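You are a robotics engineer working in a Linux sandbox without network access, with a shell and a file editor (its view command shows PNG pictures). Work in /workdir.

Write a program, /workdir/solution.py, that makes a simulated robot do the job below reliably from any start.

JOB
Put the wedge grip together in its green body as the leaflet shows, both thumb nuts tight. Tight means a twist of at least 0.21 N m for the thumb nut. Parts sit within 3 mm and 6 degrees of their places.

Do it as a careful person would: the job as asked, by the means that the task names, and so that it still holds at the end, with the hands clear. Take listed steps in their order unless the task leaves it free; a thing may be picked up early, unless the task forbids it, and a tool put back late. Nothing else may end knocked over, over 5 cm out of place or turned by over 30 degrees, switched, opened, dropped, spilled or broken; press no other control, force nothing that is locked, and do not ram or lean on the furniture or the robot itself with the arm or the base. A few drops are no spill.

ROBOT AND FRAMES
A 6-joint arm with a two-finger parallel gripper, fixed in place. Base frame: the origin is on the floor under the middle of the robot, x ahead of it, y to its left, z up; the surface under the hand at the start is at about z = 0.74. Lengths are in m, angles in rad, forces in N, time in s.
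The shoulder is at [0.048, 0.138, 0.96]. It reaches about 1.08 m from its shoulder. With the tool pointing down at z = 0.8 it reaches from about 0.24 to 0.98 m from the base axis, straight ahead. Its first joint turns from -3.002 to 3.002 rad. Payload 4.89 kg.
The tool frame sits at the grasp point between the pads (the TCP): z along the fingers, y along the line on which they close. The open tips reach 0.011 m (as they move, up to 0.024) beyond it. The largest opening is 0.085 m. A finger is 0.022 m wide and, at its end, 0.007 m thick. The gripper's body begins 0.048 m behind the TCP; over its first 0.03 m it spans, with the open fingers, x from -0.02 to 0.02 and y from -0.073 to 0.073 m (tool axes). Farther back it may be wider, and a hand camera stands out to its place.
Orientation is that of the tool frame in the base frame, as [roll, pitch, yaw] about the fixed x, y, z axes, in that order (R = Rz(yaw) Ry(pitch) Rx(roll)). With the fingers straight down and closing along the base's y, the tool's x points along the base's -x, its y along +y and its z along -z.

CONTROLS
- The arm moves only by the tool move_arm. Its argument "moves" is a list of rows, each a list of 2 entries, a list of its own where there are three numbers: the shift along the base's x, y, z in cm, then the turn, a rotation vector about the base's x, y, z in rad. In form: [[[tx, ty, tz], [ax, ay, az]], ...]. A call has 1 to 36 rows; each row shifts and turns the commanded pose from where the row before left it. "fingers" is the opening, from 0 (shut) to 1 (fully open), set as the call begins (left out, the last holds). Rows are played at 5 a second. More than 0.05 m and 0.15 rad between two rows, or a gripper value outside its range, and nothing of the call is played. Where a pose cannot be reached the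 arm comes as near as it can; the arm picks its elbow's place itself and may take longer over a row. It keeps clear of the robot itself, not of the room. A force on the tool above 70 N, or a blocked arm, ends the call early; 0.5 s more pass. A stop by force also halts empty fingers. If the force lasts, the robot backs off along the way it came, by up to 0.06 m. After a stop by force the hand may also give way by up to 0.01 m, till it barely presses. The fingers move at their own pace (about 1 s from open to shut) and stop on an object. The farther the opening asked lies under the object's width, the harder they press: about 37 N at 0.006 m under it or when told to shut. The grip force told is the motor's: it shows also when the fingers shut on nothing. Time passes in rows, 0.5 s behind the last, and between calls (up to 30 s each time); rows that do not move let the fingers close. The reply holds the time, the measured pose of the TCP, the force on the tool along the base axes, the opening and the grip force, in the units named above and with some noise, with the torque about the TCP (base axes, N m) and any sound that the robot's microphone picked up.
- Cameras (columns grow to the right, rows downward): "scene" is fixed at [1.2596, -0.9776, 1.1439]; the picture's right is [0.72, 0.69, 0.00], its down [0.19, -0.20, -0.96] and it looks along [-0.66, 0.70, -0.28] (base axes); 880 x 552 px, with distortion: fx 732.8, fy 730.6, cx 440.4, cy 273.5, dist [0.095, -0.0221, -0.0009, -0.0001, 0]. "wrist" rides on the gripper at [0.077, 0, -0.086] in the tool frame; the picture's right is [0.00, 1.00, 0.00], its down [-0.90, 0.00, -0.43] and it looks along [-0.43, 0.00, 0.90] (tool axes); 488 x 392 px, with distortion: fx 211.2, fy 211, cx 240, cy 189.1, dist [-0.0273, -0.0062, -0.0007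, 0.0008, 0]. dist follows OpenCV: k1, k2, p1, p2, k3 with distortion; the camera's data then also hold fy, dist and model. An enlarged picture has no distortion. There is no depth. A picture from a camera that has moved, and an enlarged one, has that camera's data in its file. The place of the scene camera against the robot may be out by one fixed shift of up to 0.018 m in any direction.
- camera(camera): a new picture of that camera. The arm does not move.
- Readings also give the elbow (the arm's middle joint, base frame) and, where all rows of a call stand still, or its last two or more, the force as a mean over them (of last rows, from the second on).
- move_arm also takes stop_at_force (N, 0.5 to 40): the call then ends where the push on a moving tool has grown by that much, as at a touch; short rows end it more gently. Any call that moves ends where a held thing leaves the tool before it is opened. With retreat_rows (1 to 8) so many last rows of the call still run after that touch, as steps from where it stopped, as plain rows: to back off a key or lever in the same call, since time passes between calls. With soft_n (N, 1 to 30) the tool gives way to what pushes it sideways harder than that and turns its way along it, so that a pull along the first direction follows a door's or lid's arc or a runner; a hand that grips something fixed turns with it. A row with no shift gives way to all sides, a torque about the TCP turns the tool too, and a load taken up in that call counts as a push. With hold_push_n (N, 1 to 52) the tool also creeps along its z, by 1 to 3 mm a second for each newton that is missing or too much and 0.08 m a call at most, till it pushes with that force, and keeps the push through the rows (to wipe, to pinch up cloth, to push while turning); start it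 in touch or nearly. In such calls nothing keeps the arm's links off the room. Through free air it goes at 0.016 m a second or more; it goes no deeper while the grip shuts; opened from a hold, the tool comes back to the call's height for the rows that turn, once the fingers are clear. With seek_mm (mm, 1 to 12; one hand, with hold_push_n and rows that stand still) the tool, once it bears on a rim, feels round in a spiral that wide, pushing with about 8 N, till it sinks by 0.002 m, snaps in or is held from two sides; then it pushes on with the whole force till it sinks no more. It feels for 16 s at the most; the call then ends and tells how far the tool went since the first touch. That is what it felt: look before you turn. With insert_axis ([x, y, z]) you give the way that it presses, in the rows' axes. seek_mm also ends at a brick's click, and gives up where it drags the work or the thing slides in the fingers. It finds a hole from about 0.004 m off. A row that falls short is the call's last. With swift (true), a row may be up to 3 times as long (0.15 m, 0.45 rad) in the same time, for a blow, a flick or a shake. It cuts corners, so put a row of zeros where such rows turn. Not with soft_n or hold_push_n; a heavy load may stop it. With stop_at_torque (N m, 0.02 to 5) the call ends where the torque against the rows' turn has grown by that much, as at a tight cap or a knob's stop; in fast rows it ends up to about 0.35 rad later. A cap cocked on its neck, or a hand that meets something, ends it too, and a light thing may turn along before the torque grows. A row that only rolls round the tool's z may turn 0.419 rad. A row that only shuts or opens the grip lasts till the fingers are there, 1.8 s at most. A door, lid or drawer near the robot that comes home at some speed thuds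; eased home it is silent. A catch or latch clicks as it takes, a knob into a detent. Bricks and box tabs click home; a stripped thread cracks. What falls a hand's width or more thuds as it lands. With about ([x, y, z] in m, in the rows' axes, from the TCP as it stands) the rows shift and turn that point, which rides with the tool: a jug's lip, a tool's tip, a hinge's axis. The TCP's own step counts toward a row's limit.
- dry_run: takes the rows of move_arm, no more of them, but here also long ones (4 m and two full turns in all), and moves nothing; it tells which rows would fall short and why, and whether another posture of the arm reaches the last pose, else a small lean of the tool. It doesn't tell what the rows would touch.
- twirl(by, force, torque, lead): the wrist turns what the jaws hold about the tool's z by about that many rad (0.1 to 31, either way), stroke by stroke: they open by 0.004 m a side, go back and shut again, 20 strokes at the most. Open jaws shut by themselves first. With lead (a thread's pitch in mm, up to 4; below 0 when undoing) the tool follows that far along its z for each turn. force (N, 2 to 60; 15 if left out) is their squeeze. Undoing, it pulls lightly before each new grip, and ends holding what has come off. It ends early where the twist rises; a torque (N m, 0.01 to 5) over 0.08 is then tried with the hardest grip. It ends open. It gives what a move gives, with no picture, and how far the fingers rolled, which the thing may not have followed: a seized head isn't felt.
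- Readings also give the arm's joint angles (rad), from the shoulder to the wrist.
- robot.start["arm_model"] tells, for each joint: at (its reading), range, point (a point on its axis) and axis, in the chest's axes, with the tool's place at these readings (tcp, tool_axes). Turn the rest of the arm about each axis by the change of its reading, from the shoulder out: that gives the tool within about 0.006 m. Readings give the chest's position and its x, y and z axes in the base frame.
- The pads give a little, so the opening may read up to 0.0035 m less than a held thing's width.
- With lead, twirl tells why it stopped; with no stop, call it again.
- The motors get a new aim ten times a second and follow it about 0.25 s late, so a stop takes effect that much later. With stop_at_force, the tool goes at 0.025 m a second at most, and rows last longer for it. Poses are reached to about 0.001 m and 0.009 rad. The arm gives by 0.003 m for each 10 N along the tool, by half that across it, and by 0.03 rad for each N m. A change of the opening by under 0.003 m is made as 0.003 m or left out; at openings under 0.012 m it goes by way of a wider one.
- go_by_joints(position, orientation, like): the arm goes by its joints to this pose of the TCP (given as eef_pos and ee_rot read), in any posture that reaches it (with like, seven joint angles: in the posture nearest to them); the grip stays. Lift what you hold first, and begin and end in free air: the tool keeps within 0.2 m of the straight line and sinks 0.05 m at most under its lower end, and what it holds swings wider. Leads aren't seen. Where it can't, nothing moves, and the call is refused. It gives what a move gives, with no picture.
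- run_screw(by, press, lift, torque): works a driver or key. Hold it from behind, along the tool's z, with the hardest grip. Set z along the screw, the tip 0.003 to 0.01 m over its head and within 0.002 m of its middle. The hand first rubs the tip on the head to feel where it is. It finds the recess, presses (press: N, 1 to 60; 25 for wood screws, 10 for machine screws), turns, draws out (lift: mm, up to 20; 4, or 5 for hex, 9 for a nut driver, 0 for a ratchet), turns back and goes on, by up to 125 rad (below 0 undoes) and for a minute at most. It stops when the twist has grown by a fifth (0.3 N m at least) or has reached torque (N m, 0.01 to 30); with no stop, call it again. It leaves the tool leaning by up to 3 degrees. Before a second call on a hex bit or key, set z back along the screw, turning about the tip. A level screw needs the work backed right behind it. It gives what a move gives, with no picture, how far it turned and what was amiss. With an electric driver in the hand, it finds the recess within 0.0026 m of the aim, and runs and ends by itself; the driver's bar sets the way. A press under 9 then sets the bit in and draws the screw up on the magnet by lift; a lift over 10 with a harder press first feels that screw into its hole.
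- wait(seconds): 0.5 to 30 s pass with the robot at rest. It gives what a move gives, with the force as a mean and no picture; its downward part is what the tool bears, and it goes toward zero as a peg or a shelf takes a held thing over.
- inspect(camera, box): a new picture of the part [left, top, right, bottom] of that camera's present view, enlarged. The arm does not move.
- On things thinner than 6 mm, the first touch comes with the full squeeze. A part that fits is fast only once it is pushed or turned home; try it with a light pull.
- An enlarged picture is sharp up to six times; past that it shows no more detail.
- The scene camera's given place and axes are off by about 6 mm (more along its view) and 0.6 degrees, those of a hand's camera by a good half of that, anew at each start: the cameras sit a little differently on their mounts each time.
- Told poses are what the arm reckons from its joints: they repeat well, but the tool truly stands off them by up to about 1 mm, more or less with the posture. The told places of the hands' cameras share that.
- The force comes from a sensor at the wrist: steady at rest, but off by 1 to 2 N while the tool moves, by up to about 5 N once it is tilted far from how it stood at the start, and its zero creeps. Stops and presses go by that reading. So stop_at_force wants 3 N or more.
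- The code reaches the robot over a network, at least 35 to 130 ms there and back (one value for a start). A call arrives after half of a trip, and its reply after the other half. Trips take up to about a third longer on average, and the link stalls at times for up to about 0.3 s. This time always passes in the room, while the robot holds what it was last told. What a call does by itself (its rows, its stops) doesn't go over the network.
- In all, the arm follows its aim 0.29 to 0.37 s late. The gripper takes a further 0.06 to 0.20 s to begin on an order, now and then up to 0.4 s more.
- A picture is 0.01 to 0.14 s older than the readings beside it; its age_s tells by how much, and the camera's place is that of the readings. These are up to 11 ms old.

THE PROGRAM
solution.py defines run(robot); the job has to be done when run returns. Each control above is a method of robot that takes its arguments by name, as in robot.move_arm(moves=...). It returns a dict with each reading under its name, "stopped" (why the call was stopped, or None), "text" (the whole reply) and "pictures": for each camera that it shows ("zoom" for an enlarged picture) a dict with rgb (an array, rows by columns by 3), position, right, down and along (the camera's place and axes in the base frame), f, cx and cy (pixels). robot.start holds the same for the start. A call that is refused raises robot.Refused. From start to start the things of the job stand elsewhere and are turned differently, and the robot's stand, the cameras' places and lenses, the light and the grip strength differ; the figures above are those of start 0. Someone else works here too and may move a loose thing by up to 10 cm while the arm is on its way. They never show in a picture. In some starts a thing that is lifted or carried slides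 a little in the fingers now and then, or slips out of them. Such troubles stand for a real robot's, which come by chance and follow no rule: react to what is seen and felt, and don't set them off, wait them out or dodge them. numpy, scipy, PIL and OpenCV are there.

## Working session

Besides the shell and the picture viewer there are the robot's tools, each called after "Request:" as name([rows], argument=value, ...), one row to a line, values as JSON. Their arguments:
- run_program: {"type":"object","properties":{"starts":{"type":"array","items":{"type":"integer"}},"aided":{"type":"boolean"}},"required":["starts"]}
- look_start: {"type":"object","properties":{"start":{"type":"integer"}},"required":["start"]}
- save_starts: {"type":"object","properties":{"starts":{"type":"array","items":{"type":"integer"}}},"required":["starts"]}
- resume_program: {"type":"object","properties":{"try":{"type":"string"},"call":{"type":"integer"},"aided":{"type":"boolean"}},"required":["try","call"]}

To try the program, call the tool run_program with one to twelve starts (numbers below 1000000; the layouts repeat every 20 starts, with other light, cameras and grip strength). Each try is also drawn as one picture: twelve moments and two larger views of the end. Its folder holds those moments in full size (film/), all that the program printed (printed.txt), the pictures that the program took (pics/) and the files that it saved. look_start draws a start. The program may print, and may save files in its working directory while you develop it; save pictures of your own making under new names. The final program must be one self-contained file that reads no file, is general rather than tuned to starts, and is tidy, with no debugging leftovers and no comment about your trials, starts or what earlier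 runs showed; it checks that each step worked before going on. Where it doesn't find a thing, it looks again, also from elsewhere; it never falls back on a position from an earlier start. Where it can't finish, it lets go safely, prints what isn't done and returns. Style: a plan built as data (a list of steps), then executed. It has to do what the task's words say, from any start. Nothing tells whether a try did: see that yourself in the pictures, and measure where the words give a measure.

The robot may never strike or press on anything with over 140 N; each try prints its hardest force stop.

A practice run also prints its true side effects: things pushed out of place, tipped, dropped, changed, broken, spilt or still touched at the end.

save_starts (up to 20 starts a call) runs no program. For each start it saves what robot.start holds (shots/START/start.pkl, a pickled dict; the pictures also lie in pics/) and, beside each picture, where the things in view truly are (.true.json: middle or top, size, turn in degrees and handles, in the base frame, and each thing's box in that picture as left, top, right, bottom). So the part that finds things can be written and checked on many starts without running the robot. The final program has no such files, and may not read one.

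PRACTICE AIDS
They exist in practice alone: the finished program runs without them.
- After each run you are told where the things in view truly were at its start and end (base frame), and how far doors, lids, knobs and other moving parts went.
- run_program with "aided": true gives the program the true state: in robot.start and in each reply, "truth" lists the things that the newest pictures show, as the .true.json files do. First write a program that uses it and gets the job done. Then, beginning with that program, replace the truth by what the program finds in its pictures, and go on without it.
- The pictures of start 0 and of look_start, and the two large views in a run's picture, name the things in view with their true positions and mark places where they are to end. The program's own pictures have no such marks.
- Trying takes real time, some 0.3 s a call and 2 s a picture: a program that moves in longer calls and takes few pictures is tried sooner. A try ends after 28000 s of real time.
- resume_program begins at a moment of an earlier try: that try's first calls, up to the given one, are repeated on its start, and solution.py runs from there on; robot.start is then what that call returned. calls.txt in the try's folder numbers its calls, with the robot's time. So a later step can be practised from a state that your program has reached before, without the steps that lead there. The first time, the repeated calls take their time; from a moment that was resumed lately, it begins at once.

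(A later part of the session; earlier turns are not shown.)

```bash
cd /workdir && cat src/50_find.py
```

```text
# ---------------------------------------------------------------- finding things

SURE = 0.6


def upright(spot, yaw):
    return pose(spot, rot(yaw * EZ))


def yaw_of(T):
    return np.arctan2(T[1, 0], T[0, 0])


def block(T, half):
    """The corners of a box round a pose."""
    return apply(T, np.array(list(itertools.product((-1, 1), repeat=3))) * half)


def slants(*angles):
    """Turns that tip a thing by each of these angles, to all sides."""
    return [rot(angle * rot(way * EZ) @ EX) for angle in angles
            for way in np.linspace(0, 2 * np.pi, 1 + int(25 * np.sin(angle)), endpoint=False)]


def green_tint(light, red, blue):
    return (red < -0.17) & (blue < 0.02)


def cloth_tint(light, red, blue):
    return (blue < -0.5) & (red < 0.22)


def find_standing(shape, views, spot, shifts, yaws, slack, screens=(), lift=0.01):
    """The best supported pose of a big thing that stands on the table near a spot, and its support."""
    found = []
    for guess in best_guesses(shape, views, [upright(spot, yaw) for yaw in yaws], shifts, slack, 5, screens):
        T = fit(shape, views, guess, narrowing(1.5 * slack, MM), level(0.02, 0.1, lift), screens)
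        found.append((T, support(shape, views, T, screens, 0.5 * MM)))
    return max(found, key=lambda item: item[1])


def find_body(view, table):
    """The body's pose from one view, and its support."""
    spots = np.array([0.6, 0, table]) + grid(0.8, 0.008)
    spots = spots[view.sees(spots + 0.02 * EZ)]
    green = cv2.blur(view.tinted(green_tint, np.median(view.rgb, (0, 1))), (31, 31))
    spots = spots[view.sample(green, spots + 0.02 * EZ) > 0.25]
    if not len(spots):
        return None, 0.0
    return find_standing(BODY, [view], spots.mean(0), spots - spots.mean(0), np.radians(np.arange(0, 360, 7.5)), 0.005)


def table_grey(view, spot):
    """The colour of the bare table round a spot."""
    points = spot + grid(0.45, 0.01)
    colours = view.sample(np.moveaxis(view.rgb, 2, 0), points[view.sees(points)]).T + 3.0
    gaudy = colours.max(1) / colours.min(1)
    return np.median(colours[gaudy <= np.percentile(gaudy, 30)], 0)


def best_views(views, point, screens, most=3, least=480):
    """The sharpest views that show a point, each from a place of its own."""
    chosen, ring = [], point + grid(0.025, 0.008)
    for view in sorted(views, key=lambda v: -v.scale(point)):
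        if len(chosen) < most and view.scale(point) > least and view.inside(view.project(ring), 3).all() and view.sees(ring, screens).mean() > 0.4 \
                and all(np.linalg.norm(view.eye - v.eye) > 0.02 for v in chosen):
            chosen.append(view)
    return chosen


class Part(Thing):
    """A part of the grip; one that is in its place has its seat in the body's frame."""

    def __init__(self, kind, T, berth=2 * MM):
        super().__init__(kind.shape, T, berth)
        self.kind, self.seat, self.sure = kind, None, False


class Room:
    """What stands where, and the looking that finds it out."""

    def __init__(self, arm, eyes):
        self.arm, self.eyes = arm, eyes
        self.body = self.leaflet = self.leaflet_seen = self.grey = None
        self.boards, self.clutter, self.parts, self.refuted = {}, {}, [], []

    def things(self, *but):
        known = [self.body, self.leaflet, *self.boards.values(), *self.clutter.values(), *self.parts]
        return [thing for thing in known if thing is not None and thing not in but]

    def screens(self, *but):
        return [hull for thing in self.things(*but) if thing.least < 0 for hull in thing.hulls]

    def floor(self, spots, more=()):
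        """The spots, each at the height of what a part would rest on there: the table, a board or these solids."""
        slabs = [board.hulls[0] for board in self.boards.values()]
        slabs += [RACK.at(board.T) for board in self.boards.values() if board.shape is PIN_BOARD]
        spots = np.c_[spots[:, :2], np.full(len(spots), self.arm.table)]
        for top, slab in sorted(((slab.corners[:, 2].max(), slab) for slab in [*slabs, *more]), key=lambda item: item[0]):
            spots[slab.gap(np.c_[spots[:, :2], np.full(len(spots), top - 2 * MM)]) < 0, 2] = top
        return spots

    # ------------------------------------------------------------ going and looking

    def go(self, goal, held=None, grip=None):
        """Goes to a pose by a clear way, with a part in the hand or without; whether there was one."""
        self.watch_leaflet()
        load = None if held is None else (held.shape, grip)
        hang = 0.04 if held is None else goal[2, 3] - apply(goal @ grip, held.shape.corners)[:, 2].min()
        legs = self.arm.route(goal, self.things(held), self.arm.width, load, self.arm.table + 0.055 + hang)
        if legs is None:
            return False
        stopped = self.arm.travel(legs, 3 if held is None else 2)
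        if stopped:
            raise Trouble(f"the arm was stopped on its way ({stopped})")
        return True

    def brush(self, T):
        """The cost of a pose at which the robot's shoulder would touch the leaflet."""
        gap = self.arm.shoulder_gap(T, self.leaflet)
        return 0.0 if gap > 2 * MM else 0.8 - 100 * gap

    def watch_leaflet(self):
        """Follows the leaflet where the shoulder may have nudged it."""
        if self.leaflet_seen is not None and self.arm.shoulder_gap(self.arm.aim, self.leaflet) < 0.012:
            seen = self.fit_leaflet(self.eyes.take("scene"), self.leaflet_seen)
            self.leaflet.put(seen @ inv(self.leaflet_seen) @ self.leaflet.T)
            self.leaflet_seen = seen

    def fit_leaflet(self, view, T):
        return fit(LEAFLET, [view], T, narrowing(0.006, MM), level(0.01, 0.03, 1e-5), self.screens(self.leaflet))

    def stand(self, target, away, others=(), tilts=(0, 0.35, -0.2, -0.45), but=None):
        """Brings the hand's camera to where it sees the target, from another side than these other places."""
        things, screens, here = self.things(), self.screens(but), self.arm.joints(self.arm.aim)
        ring, stations = target + 0.01 * EZ + grid(0.02, 0.01), []
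        for heading, slant, tilt in itertools.product(np.arange(0, 6.28, 0.393), (0.1, 0.3, 0.5), tilts):
            T = self.eyes.station(target, away, heading, slant, tilt)
            q, eye = self.arm.joints(T), self.eyes.place("wrist", T)[:3, 3]
            if q is not None:
                ray = unit(eye - target)
                alike = sum(max(0, 0.7 - np.arccos(min(ray @ unit(other - target), 1))) for other in others)
                hidden = np.any([h.hides(ring, eye) for h in screens if h.in_way(target, 0.03, eye)] + [[False] * len(ring)], 0)
                swing = 0 if here is None else np.abs(q - here).max()
                stations.append((4 * alike + 4 * hidden.mean() + 0.25 * swing + 0.5 * abs(slant - tilt - 0.3)
                                 + 2 * self.brush(T), T))
        stations = [T for _, T in sorted(stations, key=lambda item: item[0])]
        free = (T for room in (0.015, 0.004) for T in stations
                if self.arm.arm_gap(T, things) > room and self.arm.hand_gap(T, self.arm.width, things) > 0.02)
        if not any(self.go(T) for T in itertools.islice(free, 6)):
            raise Trouble("the camera cannot be brought into view")

    def shoot(self, spot, half):
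        """From where the hand stands: the whole view, and enlarged ones that cover a square round a spot."""
        count = 2 if half > 0.18 else 1
        axes = upright(spot, yaw_of(self.arm.T))
        tiles = [block(axes @ pose((x, y, 0.02)), [half / count + 0.02] * 2 + [0.02])
                 for x, y in itertools.product((np.arange(count) - (count - 1) / 2) * half, repeat=2)]
        return [self.eyes.take("wrist")] + [self.eyes.take("wrist", tile) for tile in tiles]

    # ------------------------------------------------------------ the body and what stands round it

    def find_fixtures(self, views, rough):
        """Finds the leaflet and the tub, which stand behind the body and beside it."""
        B, berth = self.body.T, 0.02 if rough else 0.001
        yaws = yaw_of(B) + np.radians(np.arange(-24, 25, 4))
        for name, shape, place in (("leaflet", LEAFLET, (0, 0.25, 0)), ("tub", TUB, (0.48, 0.05, 0))):
            T, score = find_standing(shape, views, apply(B, place), grid(0.15, 0.008), yaws, 0.007, self.body.hulls,
                                     0.01 if rough else 0.001)
            T[2, 3] = self.arm.table
            if score > 0.3 and shape is LEAFLET:
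                self.leaflet = Thing(shape, T, berth)
            elif score > 0.3:
                self.clutter.update(tub=Thing(shape, T, berth + 0.004), washing=Thing(WASHING, T, soft=True))

    def true_cameras(self):
        """Finds the body, and by it how the two cameras sit on their mounts."""
        for camera in ("scene", "wrist", "scene", "wrist", "scene", "wrist"):
            view = self.eyes.take(camera)
            B, score = find_body(view, self.arm.table)
            if score > 0.5:
                break
            if camera == "wrist":
                swung = turned(self.arm.aim, -0.6 * np.sign(self.arm.aim[1, 3]) * EZ, self.arm.foot)
                self.arm.straight(pose((*swung[:2, 3], self.arm.table + 0.35), swung[:3, :3]))
        else:
            raise Trouble("the green body is not to be seen")
        self.body = Thing(BODY, B, 0.02)
        self.find_fixtures([view], rough=True)
        self.body.put(shifted(B, (self.arm.table - B[2, 3]) * EZ))
        top, views = self.body.T @ pose((0, 0, 0.035)), []
        for away, tilt in ((0.28, 0), (0.22, 0.45), (0.28, 0), (0.22, 0.45)):
            self.stand(top[:3, 3], away, [v.eye for v in views], (tilt,), self.body)
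            views.append(self.eyes.take("wrist", block(top, [0.12, 0.075, 0.035])))
        B, _ = find_standing(BODY, views, self.body.T[:3, 3], grid(0.04, 0.003), [yaw_of(B)], 0.004)
        B = fit(BODY, views, B, narrowing(0.005) + [0.25 * MM] * 2, level(0.02, 0.1, 0.01), mount=self.eyes.mounts["wrist"])
        if min(support(BODY, [view], B) for view in views) < 0.45:
            raise Trouble("the hand's camera does not bear out where the body stands")
        self.body, self.arm.table = Thing(BODY, B), B[2, 3]
        return views

    def true_scene_camera(self):
        view, mount = self.eyes.take("scene", block(self.body.T @ pose((0, 0, 0.035)), [0.13, 0.08, 0.05])), self.eyes.mounts["scene"]
        B = self.body.T
        seen, _ = find_standing(BODY, [view], B[:3, 3], grid(0.05, 0.003), [yaw_of(B)], 0.002, lift=0.02)
        mount[:3, 3] += view.told[:3, :3].T @ (B[:3, 3] - seen[:3, 3])
        fit(BODY, [view], B, narrowing(0.002), loose(1e-5, 1e-5), mount=mount)
        self.eyes.scene_true = bool(support(BODY, [view], B) > 0.55)

    def find_boards(self, views):
        B, screens = self.body.T, self.body.hulls + (self.leaflet.hulls if self.leaflet else [])
        for shape, side in ((JAW_BOARD, -1), (PIN_BOARD, 1)):
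            spot = apply(B, (0.255 * side, 0, 0))
            wide = best_views([v for v in views if v.whole], spot, screens, least=0)
            T, score = find_standing(shape, wide, spot, grid(0.13, 0.007), yaw_of(B) + np.radians(np.arange(-90, 90, 4)),
                                     0.006, screens, 0.001)
            if score > 0.45:
                self.boards[side] = Thing(shape, fit(shape, views, T, narrowing(0.002), level(0.01, 0.05, 1e-4), screens), 0.5 * MM)

    def find_cloth(self, views):
        """A heap of cloth is kept as a soft thing round what shows its colour."""
        spots = self.body.T[:3, 3] + 0.03 * EZ + grid(0.8, 0.01)
        votes = np.zeros(len(spots))
        for view in (v for v in views if v.whole):
            shown = view.sample(cv2.blur(view.tinted(cloth_tint, self.grey), (15, 15)), spots) > 0.6
            votes += view.sees(spots, self.screens()) * np.where(shown, 1, -0.7)
        spots = spots[votes > 0.2]
        if len(spots) > 30:
            spots = spots[np.linalg.norm(spots - np.median(spots, 0), axis=1) < 0.12]
        if len(spots) > 30:
            rim = circle(0, 0, np.sqrt(len(spots) * 100 / np.pi) + 30, 12)
            self.clutter["cloth"] = Thing(Shape([prism(rim, 0, 100, 30)], step=4 * MM), pose(spots.mean(0) - 0.03 * EZ), soft=True)

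    # ------------------------------------------------------------ the loose parts

    def judge(self, kind, views, T, screens):
        """How well the views bear out a part at this pose, by its edges and its colour; none lies within a board."""
        lifted = apply(T, kind.shape.frame) + 4 * MM * EZ
        sunk = any(board.hulls[0].gap(lifted).min() < -2.5 * MM for board in self.boards.values())
        shares = [0.0]
        for view in views:
            inner = apply(T, 0.75 * (kind.shape.frame - kind.shape.middle) + kind.shape.middle)
            inner = inner[view.sees(inner, screens)]
            if len(inner) > 10:
                shares.append(view.share(kind.tint, self.grey, inner))
        return support(kind.shape, views, T, screens, 0.4 * MM) - 0.4 * max(0, 0.5 - max(shares)) - 0.25 * sunk

    def locate(self, kind, views, spot, radius, ups, screens):
        """The best pose of a part that rests near a spot, flat or aslant, and its score."""
        def best_of(poses, give, count):
            guesses = best_guesses(kind.shape, views, poses, grid(radius, 2 * MM), 2 * MM, count, screens)
            fits = [fit(kind.shape, views, T, narrowing(3 * MM, 0.4 * MM), give, screens) for T in guesses]
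            return [(self.judge(kind, views, T, screens), T) for T in fits]

        heights = np.unique(self.floor(spot + grid(kind.shape.radius, 0.005))[:, 2])
        lies = [R for up in ups for R in kind.lies(up)]
        found = [item for z in heights for item in
                 best_of([kind.resting(R, np.r_[spot[:2], z]) for R in lies], level(0.01, 0.3, 0.7 * MM), 4)]
        if max(score for score, _ in found) < (0.8 if len(heights) > 1 else SURE):
            aslant = best_of([kind.resting(S @ R, np.r_[spot[:2], heights[0]]) for R in lies for S in slants(0.22)],
                             [0.01, 0.01, 0.003, 0.2, 0.2, 0.3], 8)
            found += [(score - 0.04, T) for score, T in aslant]
        return max(found, key=lambda item: item[0])

    def likely_spots(self, kind, views, spots, up, screens):
        """The spots that show the kind's colour, and corners round them, in a good share of the views."""
        points = spots + 0.8 * np.ptp(kind.shape.corners @ up) * EZ
        votes = np.zeros(len(spots))
        for view in views:
            scale = view.f / max(view.eye[2] - self.arm.table, 0.1)
            tint = cv2.blur(view.tinted(kind.tint, self.grey), (int(0.35 * kind.shape.radius * scale) | 1,) * 2)
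            near = np.ones((2 * int(0.8 * kind.shape.radius * scale) + 1,) * 2, np.uint8)
            edges = np.array([cv2.dilate(edges, near) for edges in view.edges])
            busy = np.minimum(edges, np.roll(edges, BINS // 2, 0)).max(0)
            here = (view.sample(tint, points) > 0.45) & ((view.sample(busy, points) > 45) | (kind in (PUSHER, PLATE)))
            sharp = view.f / np.maximum(view.local(points)[:, 2], 0.01) > 480
            votes += sharp * view.sees(points, screens) * np.where(here, 1, -0.5)
        return spots[votes > 0.4]

    def detect(self, kind, views, spots, ups):
        """Adds the missing parts of a kind that the views show at these spots."""
        screens, spots, wanted = self.screens(), self.floor(spots), self.missing(kind)
        solid = [h for thing in self.things(*self.boards.values()) if thing.least < 0 for h in thing.hulls]
        spots = spots[np.min([h.gap(spots + 5 * MM * EZ) for h in solid], 0) > 3 * MM]
        for other, place in self.refuted:
            if other is kind:
                spots = spots[np.linalg.norm(spots[:, :2] - place[:2], axis=1) > 0.012]
        leads = []
        for up in ups:
            likely = self.likely_spots(kind, views, spots, up, screens)
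            cells = np.floor(likely / [0.07, 0.07, 0.004])
            for cell in np.unique(cells, axis=0):
                group = likely[np.all(cells == cell, 1)]
                middle = group.mean(0)
                seeing = best_views(views, middle + 0.02 * EZ, screens, 2)
                if seeing:
                    scores = sweep(kind.shape, seeing, [kind.resting(R, middle) for R in kind.lies(up)],
                                   group - middle, 3 * MM, screens).max(0)
                    leads.append((scores.max(), group[scores.argmax()]))
        tried, found = [], []
        for _, spot in sorted(leads, key=lambda lead: -lead[0]):
            if len(tried) == wanted + 4 or sum(score > 0.75 for score, _ in found) == wanted:
                break
            seeing = best_views(views, spot + 0.02 * EZ, screens)
            if seeing and all(np.linalg.norm(spot - other) > 0.015 for other in tried) \
                    and all(part.gap(spot[None] + 5 * MM * EZ) > 0 for _, part in found):
                tried.append(spot)
                score, T = self.locate(kind, seeing, spot, 0.012, ups, screens)
                found.append((score, Part(kind, T)))
                found[-1][1].sure = score > 0.68 and len(seeing) > 1
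        self.admit(found)

    def admit(self, found):
        """Adds the best of these scored parts, as far as they are missing and stand apart from the others."""
        for score, part in sorted(found, key=lambda item: -item[0]):
            apart = all(other.gap(part.frame) > -7 * MM and other.gap(part.middle[None]) > 0 for other in self.parts)
            if self.missing(part.kind) and score > SURE - 0.05 and apart:
                self.parts.append(part)

    def missing(self, kind):
        return kind.count - sum(part.kind is kind for part in self.parts)

    def detect_all(self, views, wider):
        """Adds the missing parts, looking near the body and at their usual sides up, or wider."""
        spots = grid(0.62 if wider else 0.5, 0.004)
        spots = apply(self.body.T, spots[np.abs(spots[:, 1]) < (0.4 if wider else 0.28)] + (-0.06, 0.05, 0))
        for kind in KINDS:
            if kind is PIN and 1 in self.boards and self.missing(kind):
                sockets = apply(self.boards[1].T, np.c_[SOCKETS, [0, 0]] * MM)
                self.detect(kind, views, np.vstack([s + grid(0.004, 0.002) for s in sockets]), [EZ])
            if self.missing(kind) and (wider or kind is not PIN):
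                self.detect(kind, views, spots, kind.ups if wider else kind.ups[:kind.usual])

    def survey(self, views=(), wanted=KINDS):
        """Looks over the table, again and from other sides, till all parts of the wanted kinds are found."""
        self.parts, self.refuted = [part for part in self.parts if part.seat is not None], []
        B, views, taken = self.body.T, list(views), {}
        areas = [((0.25, 0), 0.14, 0.3), ((0, 0.06), 0.15, 0.32), ((-0.3, 0.02), 0.27, 0.4)]
        wider = [((0.3, 0), 0.22, 0.36), ((0, -0.2), 0.25, 0.38), ((0, 0.1), 0.22, 0.36), ((-0.35, 0), 0.33, 0.45)]
        for round_ in range(3):
            for (x, y), half, away in wider if round_ else areas:
                spot = apply(B, (x, y, 0))
                for _ in range(1 if round_ else 2):
                    self.stand(spot, away, taken.setdefault(round(x * 3), []))
                    shots = self.shoot(spot, half)
                    taken[round(x * 3)].append(shots[0].eye)
                    views += shots
            if self.grey is None:
                self.true_scene_camera()
                wholes = [v for v in views if v.whole]
                self.grey = np.median([table_grey(view, B[:3, 3]) for view in wholes], 0)
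                wholes.append(self.eyes.take("scene"))
                self.find_fixtures(wholes, rough=False)
                self.leaflet_seen = self.leaflet and self.fit_leaflet(wholes[-1], self.leaflet.T)
            self.find_boards(views)
            self.find_cloth(views)
            self.detect_all(views, round_)
            self.confirm_all()
            if not any(self.missing(kind) for kind in wanted):
                return

    def examine(self, part, views):
        """Finds a part anew, above all by the last of these views; whether it is about where it was thought to be."""
        screens, last = self.screens(part), views[-1:]

        def refined(T, views):
            T = fit(part.shape, views, T, narrowing(2 * MM), [0.005, 0.005, 0.002, 0.05, 0.05, 0.1], screens)
            T = fit(part.shape, last, self.settled(part.kind, T), narrowing(MM), level(0.002, 0.02, 0.1 * MM), screens)
            return self.judge(part.kind, last, T, screens), T

        score, T = refined(part.T, views)
        if score < 0.7:
            other = refined(self.locate(part.kind, last, part.middle, 0.016, part.kind.ups, screens)[1], last)
            if other[0] > score + 0.05:
                score, T = other
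        if score < SURE - 0.05:
            return False
        part.put(T)
        part.sure, part.berth = True, 0.0
        return True

    def settled(self, kind, T):
        """The pose laid flat on what is under it, if it is all but that."""
        flat, middle = kind.levelled(T[:3, :3]), apply(T, kind.shape.middle)
        S = kind.resting(flat, self.floor(middle[None])[0])
        return S if alike(S, T, 3.5 * MM, 0.05) else T

    def confirm(self, part):
        """Looks at a doubtful part from close by, from two sides at need; whether it is there, else it is forgotten."""
        eyes = []
        try:
            for _ in range(2):
                self.stand(part.middle, 0.2, eyes, but=part)
                view = self.close_view(part)
                if self.examine(part, [view]):
                    return True
                eyes.append(view.eye)
        except Trouble as trouble:
            print(f"looking at a {part.kind.name}: {trouble}")
        self.forget(part)
        return False

    def forget(self, part):
        self.parts.remove(part)
        self.refuted.append((part.kind, part.middle))

    def confirm_all(self):
        for part in [p for p in self.parts if not p.sure]:
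            self.confirm(part)

    def close_view(self, part):
        return self.eyes.take("wrist", block(pose(part.middle), [0.7 * part.shape.radius + 0.014] * 2 + [0.02]))

    def search(self, kind, spot):
        """Looks round a spot, then on the body, then everywhere, for a part that is no longer where it was."""
        spot, views = np.r_[spot[:2], self.arm.table], []
        self.body.berth = 0.04
        try:
            for _ in range(2):
                self.stand(spot, 0.3, [v.eye for v in views[:1]])
                views += self.shoot(spot, 0.15)
            for part in [p for p in self.parts if p.seat is None]:
                screens = self.screens(part)
                seeing = best_views(views, part.middle, screens)
                T = fit(part.shape, seeing, part.T, narrowing(2 * MM, 0.4 * MM), loose(0.003, 0.05), screens)
                if seeing and self.judge(part.kind, seeing, T, screens) < 0.45:
                    self.parts.remove(part)
            for other in sorted(KINDS, key=lambda k: k is not kind):
                if self.missing(other):
                    self.detect(other, views, spot + grid(0.2, 0.003), other.ups)
            self.confirm_all()
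            if self.missing(kind):
                self.search_body(kind)
            if self.missing(kind):
                self.survey(wanted=[kind])
        finally:
            self.body.berth = 0.0

    def search_body(self, kind):
        """Looks from four sides for a part that has fallen on the body or against it."""
        top, views, found = self.body.T @ pose((0, 0, 0.04)), [], []
        for _ in range(4):
            self.stand(top[:3, 3], 0.25, [v.eye for v in views], but=self.body)
            views.append(self.eyes.take("wrist", block(top, [0.13, 0.085, 0.03])))
        screens = self.screens()
        for spot in self.tinted_spots(kind, views, screens):
            for guess in self.tumbled(kind, views, spot, screens):
                T = fit(kind.shape, views, guess, narrowing(3 * MM, 0.4 * MM), loose(0.01, 0.3), screens)
                found.append((self.judge(kind, views, T, screens), Part(kind, T)))
            if any(score > 0.72 for score, _ in found):
                break
        self.admit(found)
        self.confirm_all()

    def tinted_spots(self, kind, views, screens):
        """The places over the body and round it where all views that see them show most of a kind's colour."""
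        cells = np.stack(np.meshgrid(*(np.arange(a, b, 4) for a, b in ((-136, 137), (-92, 93), (2, 90))), indexing="ij"), -1)
        points = apply(self.body.T, cells.reshape(-1, 3) * MM)
        seen = np.array([view.sees(points, screens) for view in views])
        shown = np.array([view.sample(view.tinted(kind.tint, self.grey), points) for view in views])
        votes = (seen.sum(0) > 1) * np.clip(np.sum(seen * (1.5 * shown - 1), 0), 0, None)
        votes *= np.hypot(*(np.maximum(np.abs(cells.reshape(-1, 3)[:, :2]) - (100, 55), 0)).T) < 0.6 * kind.shape.radius / MM
        votes = gaussian_filter(votes.reshape(cells.shape[:3]), kind.shape.radius / 0.016).ravel()
        for _ in range(4):
            spot = points[votes.argmax()]
            if votes.max() > 0.02:
                yield spot
            votes[np.linalg.norm((points - spot)[:, :2], axis=1) < 0.8 * kind.shape.radius] = 0

    def tumbled(self, kind, views, spot, screens):
        """The best borne out poses in which a part could rest near a spot on the body, at any slant."""
        line = np.arange(-50, 51) * 2 * MM
        solids = self.body.hulls + [hull for part in self.parts for hull in part.hulls]
        ground = self.floor(spot + [(x, y, 0) for x in line for y in line], solids)[:, 2].reshape(len(line), -1)
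        ground = minimum_filter(ground, 3)
        places, ways = grid(0.4 * kind.shape.radius + 0.006, 0.003), circle(0, 0, 1, 8).T
        views, leads = best_views(views, spot, screens, least=0) or views, []
        for R in [S @ R for up in kind.ups for R in kind.lies(up) for S in slants(0, 0.22, 0.45, 0.7, 0.95)]:
            rim = (kind.shape.frame - kind.shape.middle) @ R.T
            x, y = np.moveaxis(np.round((places[:, None, :2] + rim[:, :2] - line[0]) / (2 * MM)).astype(int), -1, 0)
            needs = ground[x, y] - rim[:, 2]
            middles = np.c_[spot[:2] + places[:, :2], needs.max(1)]
            borne = (needs > middles[:, 2:] - 4 * MM).astype(float) @ (rim[:, :2] @ ways > -5 * MM)
            middles = middles[borne.all(1) & (np.abs(middles[:, 2] - spot[2]) < 0.02)]
            if len(middles):
                T = pose(middles.mean(0) - R @ kind.shape.middle, R)
                shifts = middles - middles.mean(0)
                scores = sweep(kind.shape, views, [T], shifts, 2.5 * MM, screens)[0]
                leads.append((scores.max(), shifted(T, shifts[scores.argmax()])))
        return [T for _, T in sorted(leads, key=lambda lead: -lead[0])[:12]]

    def reckon_body(self, screens):
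        """Takes the body, and all that goes by it, to be where the hand's camera now sees it; gives the view."""
        views = [self.eyes.take("wrist", block(self.body.T @ pose((0, 0, 0.04)), [0.1, 0.056, 0.02]))]
        B = fit(BODY, views, self.body.T, narrowing(1.5 * MM), [0.002, 0.002, 0.5 * MM, 0.002, 0.002, 0.005], screens)
        if support(BODY, views, B, screens) < 0.4:
            B, score = find_standing(BODY, views, B[:3, 3], grid(0.11, 0.004), yaw_of(B) + np.arange(-4, 5) * 0.08, 0.003,
                                     screens, 0.001)
            if score < 0.4:
                raise Trouble("the body is not where it was")
        change = B @ inv(self.body.T)
        for thing in [self.body] + [part for part in self.parts if part.seat is not None]:
            thing.put(change @ thing.T)
        if np.linalg.norm(apply(change, self.body.middle) - self.body.middle) < 3 * MM:
            mount = self.eyes.mounts["scene"]
            mount[:] = inv(self.eyes.fixed) @ change @ self.eyes.fixed @ mount
        return views
```

```bash
cd /workdir && cat src/60_grasp.py src/70_job.py src/80_plan.py
```

```text
# ---------------------------------------------------------------- choosing grasps

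HOVER, LIFT, BERTH, WEAK = pose((0, 0, -0.06)), 0.04, 2 * MM, 1.6
Move = collections.namedtuple("Move", "cost start grasp opening end release seats")


def effort(move, part):
    """What it takes to bring a part to its seat, beginning with this move."""
    if move is None:
        return 100 + np.random.random()
    return move.cost + (0 if move.seats else 2 + 4 * np.linalg.norm(part.middle - move.end[:3, 3]))


class Planner:
    """Chooses how to take a part: straight to its seat if it can be, else to a free spot to take it anew."""

    def __init__(self, arm, room):
        self.arm, self.room, self.failed = arm, room, []

    def strain(self, part, T, grasp, widest=0.007):
        """The cost of having the hand round a part that is at T, and the opening to use; no room costs infinity."""
        tool, things = T @ grasp.pose, self.room.things(part)
        q = self.arm.joints(tool) if tool[2, 2] < -0.3 else None
        if q is None or self.arm.arm_gap(tool, things) < BERTH:
            return np.inf, None
        links = min(self.arm.arm_gap(S, things) for S in (tool, tool @ HOVER, shifted(tool, LIFT * EZ)))
        shut = min(self.arm.hand_gap(S, grasp.width, things) for S in (tool, shifted(tool, LIFT * EZ))) if links > 0 else -1
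        cost = 0.5 * (1 + tool[2, 2]) + 20 * max(0.03 - links, 0) + 200 * max(0.005 - links, 0)
        cost += max(abs(q[5]) - 2.6, 0) + 0.02 * abs(q[5])
        cost += self.room.brush(tool) + sum(alike(tool, S, 0.012, 0.2) for S in self.failed)
        best = np.inf, None
        for spare in (widest, 0.004, 0.0025) if shut > 0.3 * MM else ():
            opening = min(grasp.width + 2 * spare, OPEN)
            gap = min(shut, self.arm.hand_gap(tool, opening, things), self.arm.hand_gap(tool @ HOVER, opening, things))
            tight = 100 * (widest - spare) + 300 * max(0.003 - gap, 0)
            if gap > 0.3 * MM and cost + tight < best[0] and self.arm.hand_gap(tool, opening, [Thing(part.shape, T)]) > 0:
                best = cost + tight, opening
        return best

    def easiest(self, part, poses, grasp, widest=0.007):
        """Of these poses of the part: the least strain, the pose that has it, and the opening."""
        tried = [(*self.strain(part, T, grasp, widest), T) for T in poses]
        cost, opening, T = min(tried, key=lambda item: item[0])
        return cost, T, opening

    def direct(self, part, T, seat):
        """The best move that takes the part from T into its seat; None if there is none."""
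        moves, same = [], [pose(R=S) for S in part.kind.same]
        for grasp in part.kind.holds:
            first, start, opening = self.easiest(part, [T @ S for S in same], grasp)
            if first < np.inf:
                second, end, release = self.easiest(part, [seat @ S for S in same], grasp, 0.004)
                moves.append(Move(grasp.cost + first + second, start, grasp, opening, end, release, True))
        return min((move for move in moves if move.cost < np.inf), key=lambda move: move.cost, default=None)

    def free_spot(self, part):
        """The spot before the body that has most room round it and is easy to reach."""
        things = [t for t in self.room.things(part) if t not in self.room.boards.values()]
        spots = apply(self.room.body.T, [(x, y, 0) for x in (-0.08, -0.04, 0, 0.04, 0.08) for y in (-0.13, -0.16, -0.2)])

        def merit(spot):
            over = self.room.eyes.station(spot, 0.15, np.arctan2(spot[1], spot[0]) + np.pi, 0.5)
            edges = min([t.gap(spot[None] + 4 * MM * EZ) for t in self.room.boards.values()] + [0.06])
            return (min(min(t.gap(spot[None] + 0.02 * EZ) for t in things), 0.09) + edges
                    + 2 * min(self.arm.arm_gap(shifted(over, 0.03 * unit(spot * [1, 1, 0])), things), 0.03)
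                    - 0.05 * np.linalg.norm(spot[:2]))
        return max(spots, key=merit)

    def picks(self, kind, T, choices, ups):
        """The grasps that might take a part from T and lay it down with one of these sides up, the likeliest first."""
        options, poses = [], np.reshape([grasp.pose for grasp in choices], (-1, 4, 4))
        for S in [S for S in kind.same if S[2, 2] > 0][:kind.spins]:
            start = T @ pose(R=S)
            tools = start @ poses
            for up in ups:
                there = up @ S @ poses[:, :3, :3]
                fair = ((np.maximum(tools[:, 2, 2], there[:, 2]) < -0.4)
                        & (np.abs(tools[:, 2, 1]) < 0.45) & (np.abs(there[:, 1]) < 0.3))
                laid = kind.resting(Rotation.align_vectors([EZ], [S.T @ up])[0].as_matrix(), self.arm.table * EZ)
                options += [(choices[i].cost + 0.5 * (2 + tools[i, 2, 2] + there[i, 2]), start, choices[i], laid)
                            for i in np.nonzero(fair)[0]]
        for least, start, grasp, laid in sorted(options, key=lambda option: option[0]):
            if min(self.arm.hand_gap(S @ grasp.pose, grasp.width, []) for S in (start, laid)) > 0.3 * MM:
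                yield least, start, grasp, laid[:3, :3]

    def onward(self, part, T, seat):
        """The strain of taking a part anew from T, on its way to the seat."""
        count, nearer, _ = part.kind.regrasps(T, seat)
        if count == 0:
            move = self.direct(part, T, seat)
            return 4 if move is None else move.cost
        picks = self.picks(part.kind, T, part.kind.pinch_grasps, nearer)
        strains = (self.strain(part, start, grasp)[0] for _, start, grasp, _ in picks)
        return next((strain for strain in strains if strain < 1.5), 3)

    def carry_over(self, part, seat, choices, ups, spot):
        """The best move, by one of these grasps, that lays the part at a spot with one of these sides up; or None."""
        best, ends, outward = Move(np.inf, *[None] * 6), {}, np.arctan2(spot[1], spot[0])
        for least, start, grasp, R in self.picks(part.kind, part.T, choices, ups):
            if least > best.cost - 0.15:
                break
            first, opening = self.strain(part, start, grasp)
            if grasp.cost + first < best.cost - 0.2:
                if R.tobytes() not in ends:
                    poses = [part.kind.resting(rot((outward + k * np.pi / 4) * EZ) @ R, spot) for k in range(8)]
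                    later = np.array([self.onward(part, T, seat) + 5 * alike(part.kind.likest(T, part.T), part.T, 0.03, 0.3)
                                      for T in poses])
                    ends[R.tobytes()] = list(zip(poses, later - later.min()))
                for end, later in ends[R.tobytes()]:
                    second, release = self.strain(part, end, grasp)
                    if grasp.cost + first + second + later < best.cost:
                        best = Move(grasp.cost + first + second + later, start, grasp, opening, end, release, False)
        return best if best.cost < np.inf else None

    def choose(self, part, seat):
        """The next move for a part that is to end in this seat; None if it cannot be taken."""
        kind, move = part.kind, self.direct(part, part.T, seat)
        least = np.inf if move is None else move.cost
        if least < 2.5:
            return move
        _, nearer, up = kind.regrasps(part.T, seat)
        spot = self.free_spot(part)
        delay = 1.2 if np.linalg.norm(part.middle[:2] - spot[:2]) > 0.04 else 4
        for choices, ups, handicap in ((kind.pinch_grasps, nearer, 0.5), (kind.pinch_grasps, [up], delay), (None, [up], delay)):
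            if least > handicap + 1:
                other = self.carry_over(part, seat, choices or kind.skew_grasps(tuple(up)), ups, spot)
                if other is not None and other.cost + handicap < least:
                    move, least = other, other.cost + handicap
        return move

    def drag(self, part):
        """Where to lay the shut finger tips on a part to draw it toward the free spot, and the shift; or None."""
        arm, things = self.arm, self.room.things(part)
        heights = part.shape.corners @ part.kind.levelled(part.T[:3, :3])[2]
        top = apply(part.T, part.shape.corners[heights > heights.max() - 0.1 * MM])
        outward, options = np.arctan2(*(part.middle - arm.foot)[1::-1]), []

        def room(tool):
            return min(arm.arm_gap(tool, things), arm.hand_gap(tool, 0, things), 0.008)

        for swing, tilt, side in itertools.product((0, -0.25, 0.25, -0.5, 0.5), (0.3, 0.5, 0.6, 0.7), (1, -1)):
            R = rot((outward + swing) * EZ) @ rot((np.pi - tilt) * EY) @ np.diag((side, side, 1))
            for corner, share in itertools.product(top[::len(top) // 8 + 1], (0.15, 0.3, 0.45)):
                tool = pose(top.mean(0) + share * (corner - top.mean(0)) - R @ (side * 0.011, 0, tip(0)), R)
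                options.append((room(tool) - 0.004 * share, tool))
        tool = max(options, key=lambda option: option[0])[1]
        way = unit((self.free_spot(part) - part.middle) * [1, 1, 0])
        for length, angle in itertools.product((0.05, 0.025), (0, 0.3, -0.3, 0.6, -0.6, 1, -1)):
            shifts = np.outer((0.25, 0.5, 0.75, 1), length * rot(angle * EZ) @ way)
            loads = [Thing(part.shape, shifted(part.T, shift + 3 * MM * EZ)) for shift in shifts]
            if min(room(shifted(tool, shift)) for shift in (0, *shifts)) > BERTH \
                    and min(arm.load_gap(load, things) for load in loads) > -MM:
                return tool, shifts[-1]
        return None

    def again(self, part, seat, move):
        """The same move for a part that has been seen more exactly, or another if that one won't do."""
        start = part.kind.likest(part.T, move.start)
        cost, opening = self.strain(part, start, move.grasp)
        if cost < move.cost + 0.3 and angle_between(start, move.start) < 0.35:
            return move._replace(start=start, opening=opening)
        return self.choose(part, seat)


# ---------------------------------------------------------------- doing the work

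Step = collections.namedtuple("Step", "name kind seat lead finish")
PITCH, TIGHT = 1.25, 0.3


class Fitter:
    """Takes the parts one by one and puts them in their seats."""

    def __init__(self, robot):
        self.robot, self.arm = robot, Arm(robot)
        self.eyes = Eyes(robot, self.arm)
        self.room = Room(self.arm, self.eyes)
        self.planner = Planner(self.arm, self.room)
        self.held = self.grip = self.held_width = None

    def look_round(self):
        self.room.survey(self.room.true_cameras())

    # ------------------------------------------------------------ taking and letting go

    def holding(self):
        return self.held is not None and self.arm.width > max(self.held_width - 0.012, 0.003)

    def check_hold(self):
        if not self.holding():
            raise Trouble(f"the {self.held.kind.name} has left the fingers")

    def creep(self, T, force):
        """Goes straight to a pose, stopping at a touch; whether it did."""
        return bool(self.arm.follow(self.arm.line(self.arm.aim, T, 0.004), stop_at_force=force))

    def seen_again(self, part, views):
        if not self.room.examine(part, views):
            self.room.forget(part)
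            self.room.search(part.kind, part.middle)
            raise Trouble(f"the {part.kind.name} was not where it had been seen")

    def give_up(self, tool, why):
        self.planner.failed.append(tool)
        raise Trouble(why)

    def carry(self, T):
        """Brings the held part to a pose."""
        if not self.room.go(T @ inv(self.grip), self.held, self.grip):
            self.give_up(T @ inv(self.grip), f"there is no clear way for the {self.held.kind.name}")

    def take(self, part, seat, move):
        """Looks at a part from two sides, and grips and lifts it; gives the move that was begun."""
        arm, room = self.arm, self.room
        room.stand(part.middle, 0.19, [self.eyes.place("wrist", move.start @ move.grasp.pose @ HOVER)[:3, 3]], but=part)
        views = [room.close_view(part)]
        self.seen_again(part, views)
        for _ in range(3):
            move = self.planner.again(part, seat, move)
            if move is None:
                raise Trouble(f"there is no room to take the {part.kind.name}")
            tool = move.start @ move.grasp.pose
            if len(views) > 1 and alike(tool @ HOVER, arm.aim, 0.01, 0.15):
                break
            arm.fingers(move.opening)
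            if not room.go(tool @ HOVER):
                self.give_up(tool, f"there is no clear way to the {part.kind.name}")
            views.append(room.close_view(part))
            self.seen_again(part, views)
        tool = part.kind.likest(part.T, move.start) @ move.grasp.pose
        arm.fingers(move.opening)
        arm.straight(tool @ HOVER)
        self.creep(tool, 6)
        if distance(arm.T, tool) > 2.5 * MM:
            self.creep(tool @ HOVER, 20)
            self.give_up(tool, f"the fingers did not get round the {part.kind.name}")
        arm.fingers(0)
        self.held, self.held_width = part, arm.width
        self.grip = inv(arm.T) @ part.kind.likest(part.T, move.start)
        self.grip[1, 3] = inv(move.grasp.pose)[1, 3]
        if not -0.0045 < arm.width - move.grasp.width < 0.0025:
            self.let_go(move.opening)
            self.give_up(tool, f"the fingers shut to {self.held_width:.3f} m on the {part.kind.name}")
        caught = self.creep(shifted(arm.aim, LIFT * EZ), 18)
        self.check_hold()
        if caught:
            self.let_go(move.opening)
            self.give_up(tool, f"the {part.kind.name} does not come up")
        return move

    def draw_out(self, part, tool, shift):
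        """Lays the shut finger tips on a part that cannot be gripped where it lies, and draws it over the table."""
        arm = self.arm
        arm.fingers(0)
        if not self.room.go(shifted(tool, 0.02 * EZ)):
            raise Trouble(f"there is no clear way to the {part.kind.name}")
        self.creep(shifted(tool, -5 * MM * EZ), 5)
        pressed = shifted(arm.T, -4 * MM * EZ)
        arm.straight(pressed)
        self.creep(shifted(pressed, shift), 15)
        arm.straight(shifted(arm.aim, LIFT * EZ))
        arm.fingers(OPEN)
        self.room.parts.remove(part)
        self.room.search(part.kind, part.middle + shift / 2)

    def let_go(self, opening):
        """Opens the fingers and draws them back from the part."""
        part, self.held = self.held, None
        part.put(self.arm.T @ self.grip)
        self.arm.fingers(opening)
        self.creep(self.arm.aim @ pose((0, 0, -0.025)), 12)
        self.arm.straight(self.arm.aim @ pose((0, 0, -0.03)))

    # ------------------------------------------------------------ the part in the hand

    def look_at_grip(self):
        """Measures how the held part sits between the fingers; gives the hand camera's view."""
        part, tool = self.held, self.arm.T
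        self.check_hold()
        guess, axes = tool @ self.grip, tool[:3, :3]
        room_round = apply(guess, part.shape.corners)
        room_round = np.vstack([room_round + d for d in 0.012 * np.vstack([np.eye(3), -np.eye(3)])])
        views = [self.eyes.take("wrist", room_round)]
        if self.eyes.scene_true and np.linalg.norm(guess[:3, 3] - self.room.body.middle) < 0.25:
            views.append(self.eyes.take("scene", room_round))
        screens = self.room.screens(part)
        swung = [turned(guess, a * axes[:, 1], apply(tool, (0, 0, 0.018))) for a in np.arange(-5, 6) * 0.09]
        slid = grid(0.014, 0.001)[:, [0, 2, 1]] @ axes.T
        found = []
        for T, handicap in [(guess, 0)] + [(T, 0.03) for T in best_guesses(part.shape, views, swung, slid, MM, 3, screens)]:
            T = fit(part.shape, views, T, narrowing(1.5 * MM), [2 * MM, 0.4 * MM, MM, 0.01, 0.05, part.kind.twist], screens, axes)
            found.append((support(part.shape, views, T, screens) - handicap, T))
        score, T = max(found, key=lambda item: item[0])
        if score > 0.35:
            self.grip = inv(tool) @ T
        part.put(tool @ self.grip)
        return views

    def set_down(self, end, opening):
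        """Puts the held part down on the table."""
        self.carry(shifted(end, 0.025 * EZ))
        self.look_at_grip()
        tool = end @ inv(self.grip)
        if self.arm.hand_gap(tool, self.arm.width, self.room.things(self.held)) < 0 or self.arm.joints(tool) is None:
            tool = shifted(self.arm.aim, -0.025 * EZ)
        self.arm.straight(shifted(tool, 0.02 * EZ))
        self.creep(shifted(tool, -0.02 * EZ), 4)
        self.let_go(opening)

    # ------------------------------------------------------------ seating

    def seat_of(self, step):
        """Where a step's part belongs: jaws and pins go by their carrier as it stands."""
        seat = self.room.body.T @ step.seat
        host = self.host_of(step)
        return seat if host is None else host.T @ inv(self.room.body.T @ host.seat) @ seat

    def host_of(self, step):
        carriers = [p for p in self.room.parts if p.kind is CARRIER and p.seat is not None and p.seat[0, 3] * step.seat[0, 3] > 0]
        return carriers[0] if carriers and step.kind in (JAW, PIN) else None

    def line_up(self, step, end, height):
        """Brings the held part to a height over its seat, by what the cameras show of both; gives the seat."""
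        arm, room, part = self.arm, self.room, self.held
        for _ in range(4):
            part.put(arm.T @ self.grip)
            wide = room.reckon_body(room.screens(room.body))
            views = self.look_at_grip()
            host = self.host_of(step)
            if host is not None:
                host.put(fit(host.shape, views + wide, host.T, narrowing(MM), level(0.5 * MM, 0.01, 0.2 * MM), room.screens(host)))
            end = part.kind.likest(self.seat_of(step), end)
            if part.kind in (PIN, NUT):
                end = end @ pose(R=rot(rotvec(end[:3, :3].T @ part.T[:3, :3])[2] * EZ))
            tool = end @ inv(self.grip)
            if arm.hand_gap(tool, arm.width, room.things(part)) < -1.2 * MM or tool[2, 2] > -0.96 or arm.joints(tool) is None:
                raise Trouble(f"the {part.kind.name} has shifted too far in the fingers")
            above = shifted(end, height * EZ)
            arm.straight(above @ inv(self.grip))
            if alike(above, part.T, 1.2 * MM, 0.025):
                break
        return end

    def height_over(self, end):
        return (self.arm.T @ self.grip)[2, 3] - end[2, 3]

    def insert(self, step, move):
        """Lowers the held part into its seat, giving way where it catches."""
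        arm = self.arm
        end = step.kind.likest(self.seat_of(step), move.end)
        self.carry(shifted(end, (step.lead + 14) * MM * EZ))
        for attempt in range(4):
            end = self.line_up(step, end, (step.lead + 3) * MM)
            start = arm.aim
            for force in (8, 14):
                self.creep(shifted(arm.aim, -(self.height_over(end) + 2 * MM) * EZ), force)
                if force > 8 and attempt and self.holding() and not self.home(step, end):
                    arm.follow([], rest=4, hold_push_n=10, seek_mm=3)
                    arm.aim = arm.T
                self.check_hold()
                if self.home(step, end):
                    return end
            self.creep(shifted(arm.aim, (start[2, 3] - arm.aim[2, 3]) * EZ), 25)
        raise Trouble(f"the {step.kind.name} does not go into its seat")

    def home(self, step, end):
        return self.height_over(end) < 1.3 * MM + step.kind.rides

    def check_seat(self, step, part):
        """Looks whether a part that was let go sits in its place; if it seems not to, also from other sides."""
        room, eyes, thought = self.room, [], part.T
        for look in range(3):
            if look:
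                room.stand(part.middle, 0.2, eyes, but=part)
                room.reckon_body(room.screens(room.body))
            views, screens = [room.close_view(part)], room.screens(part)
            eyes.append(views[0].eye)
            if self.eyes.scene_true:
                views.append(self.eyes.take("scene", block(pose(part.middle), [0.04] * 3)))
            T = fit(part.shape, views, thought, narrowing(2 * MM), loose(2 * MM, 0.03), screens)
            seat = part.kind.likest(room.body.T @ step.seat, T)
            lean = np.arccos(min(abs(T[2, 2]), 1)) if part.kind in (PIN, NUT) else angle_between(T, seat)
            off = np.linalg.norm(apply(T, part.shape.middle) - apply(seat, part.shape.middle))
            part.put(T)
            if support(part.shape, views, T, screens, 0.4 * MM) > 0.45 and off < 2.5 * MM and lean < 0.08:
                part.put(pose((*T[:2, 3], seat[2, 3]), rot(rotvec(T[:3, :3] @ seat[:3, :3].T) * EZ) @ seat[:3, :3]))
                part.seat = inv(room.body.T) @ seat
                return
        raise Trouble(f"the {part.kind.name} does not sit in its place")

    def release(self, step, end, move):
        self.let_go(move.release)

    def screw_down(self, step, end, move):
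        """Turns the nut down its stud till the twist tells that it is tight."""
        arm = self.arm
        for _ in range(6):
            arm.read(self.robot.twirl(by=31, torque=TIGHT, lead=PITCH))
            arm.aim = arm.T
            if arm.reply["stopped"]:
                break
        stopped = arm.reply["stopped"]
        self.grip = inv(arm.T) @ end
        self.let_go(max(move.release, arm.width))
        if "twist" not in str(stopped):
            raise Trouble(f"the thumb nut did not come tight ({stopped})")

    def spare_parts(self, step):
        """The parts to choose from for a step: one that lies on the body, else those that are the right way up, else any."""
        room = self.room
        spare = [p for p in room.parts if p.kind is step.kind and p.seat is None]
        if not spare:
            room.search(step.kind, room.body.middle)
            raise Trouble(f"no {step.kind.name} was in sight")
        in_the_way = [p for p in spare if room.body.gap(p.frame) < 0.015]
        right_way = [p for p in spare if max(p.T[2, :3] @ S @ step.seat[2, :3] for S in p.kind.same) > -0.7]
        return in_the_way or right_way or spare

    def fit_part(self, step):
        """One go at a step: as many regrasps as the part needs, then into its seat."""
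        for _ in range(5):
            seat, spare = self.seat_of(step), self.spare_parts(step)
            move, part = min(((self.planner.choose(part, seat), part) for part in spare), key=lambda item: effort(*item))
            if move is None or move.grasp.cost > WEAK:
                drag = self.room.confirm(part) and self.planner.drag(part)
                if drag:
                    self.draw_out(part, *drag)
                if drag or part not in self.room.parts:
                    continue
                move = self.planner.choose(part, seat)
                if move is None:
                    raise Trouble(f"there is no room to take the {step.kind.name}")
            move = self.take(part, seat, move)
            if move.seats:
                end = self.insert(step, move)
                step.finish(self, step, end, move)
                return self.check_seat(step, part)
            self.set_down(move.end, move.release)
        raise Trouble(f"the {step.kind.name} could not be brought into the right grip")

    def recover(self):
        """After a trouble: puts down what is held, or looks for what has fallen."""
        arm, part = self.arm, self.held
        arm.follow([], rest=3)
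        if self.holding():
            self.creep(shifted(arm.aim, 0.02 * EZ), 18)
            flat = part.kind.levelled((arm.T @ self.grip)[:3, :3])
            self.set_down(part.kind.resting(flat, self.planner.free_spot(part)), arm.width + 0.014)
        else:
            self.held = None
            self.room.parts.remove(part)
            self.creep(shifted(arm.aim, LIFT * EZ), 10)
            arm.fingers(OPEN)
            self.room.search(part.kind, arm.T[:3, 3])

    def do(self, step):
        """Does a step, with further goes after a trouble; whether it is done."""
        for _ in range(16):
            try:
                if self.held is not None:
                    self.recover()
                self.fit_part(step)
                return True
            except Trouble as trouble:
                print(f"{step.name}: {trouble}")
        return False

    def stand_clear(self):
        self.arm.straight(shifted(self.arm.aim, 0.08 * EZ))


# ---------------------------------------------------------------- the plan

def pair(kind, x, z, lead, finish=Fitter.release, mirror=EZ):
    """The steps for the right and the left one of a pair."""
    return [Step(f"{side} {kind.name}", kind, pose(np.array([sign * x, AXIS_Y, z]) * MM, R), lead, finish)
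            for side, sign, R in (("right", 1, np.eye(3)), ("left", -1, rot(np.pi * mirror)))]


# Each step: the part, its seat in the body's frame, and from how many mm over the seat it may touch.
PLAN = [
    Step(PUSHER.name, PUSHER, pose(np.array([0, 30.5, FLOOR + 17]) * MM), 24, Fitter.release),
    *pair(CARRIER, PIN_X, FLOOR + 17, 34, mirror=EY),
    *pair(JAW, 15.8, SLIDE + 19.5, 30),
    *pair(PIN, PIN_X, FLOOR + 25, 34),
    *pair(PLATE, PIN_X, BOSS + 2.5, 18),
    *pair(NUT, STUD_X, BOSS + 15.5, 13, Fitter.screw_down),
]


def run(robot):
    fitter, left = Fitter(robot), list(PLAN)
    try:
        fitter.look_round()
        while left and fitter.do(left[0]):
            left.pop(0)
    except (Trouble, robot.Refused) as trouble:
        print(f"stopped: {trouble}")
    fitter.stand_clear()
    print("not done: " + ", ".join(step.name for step in left) if left else "the wedge grip is together")
```

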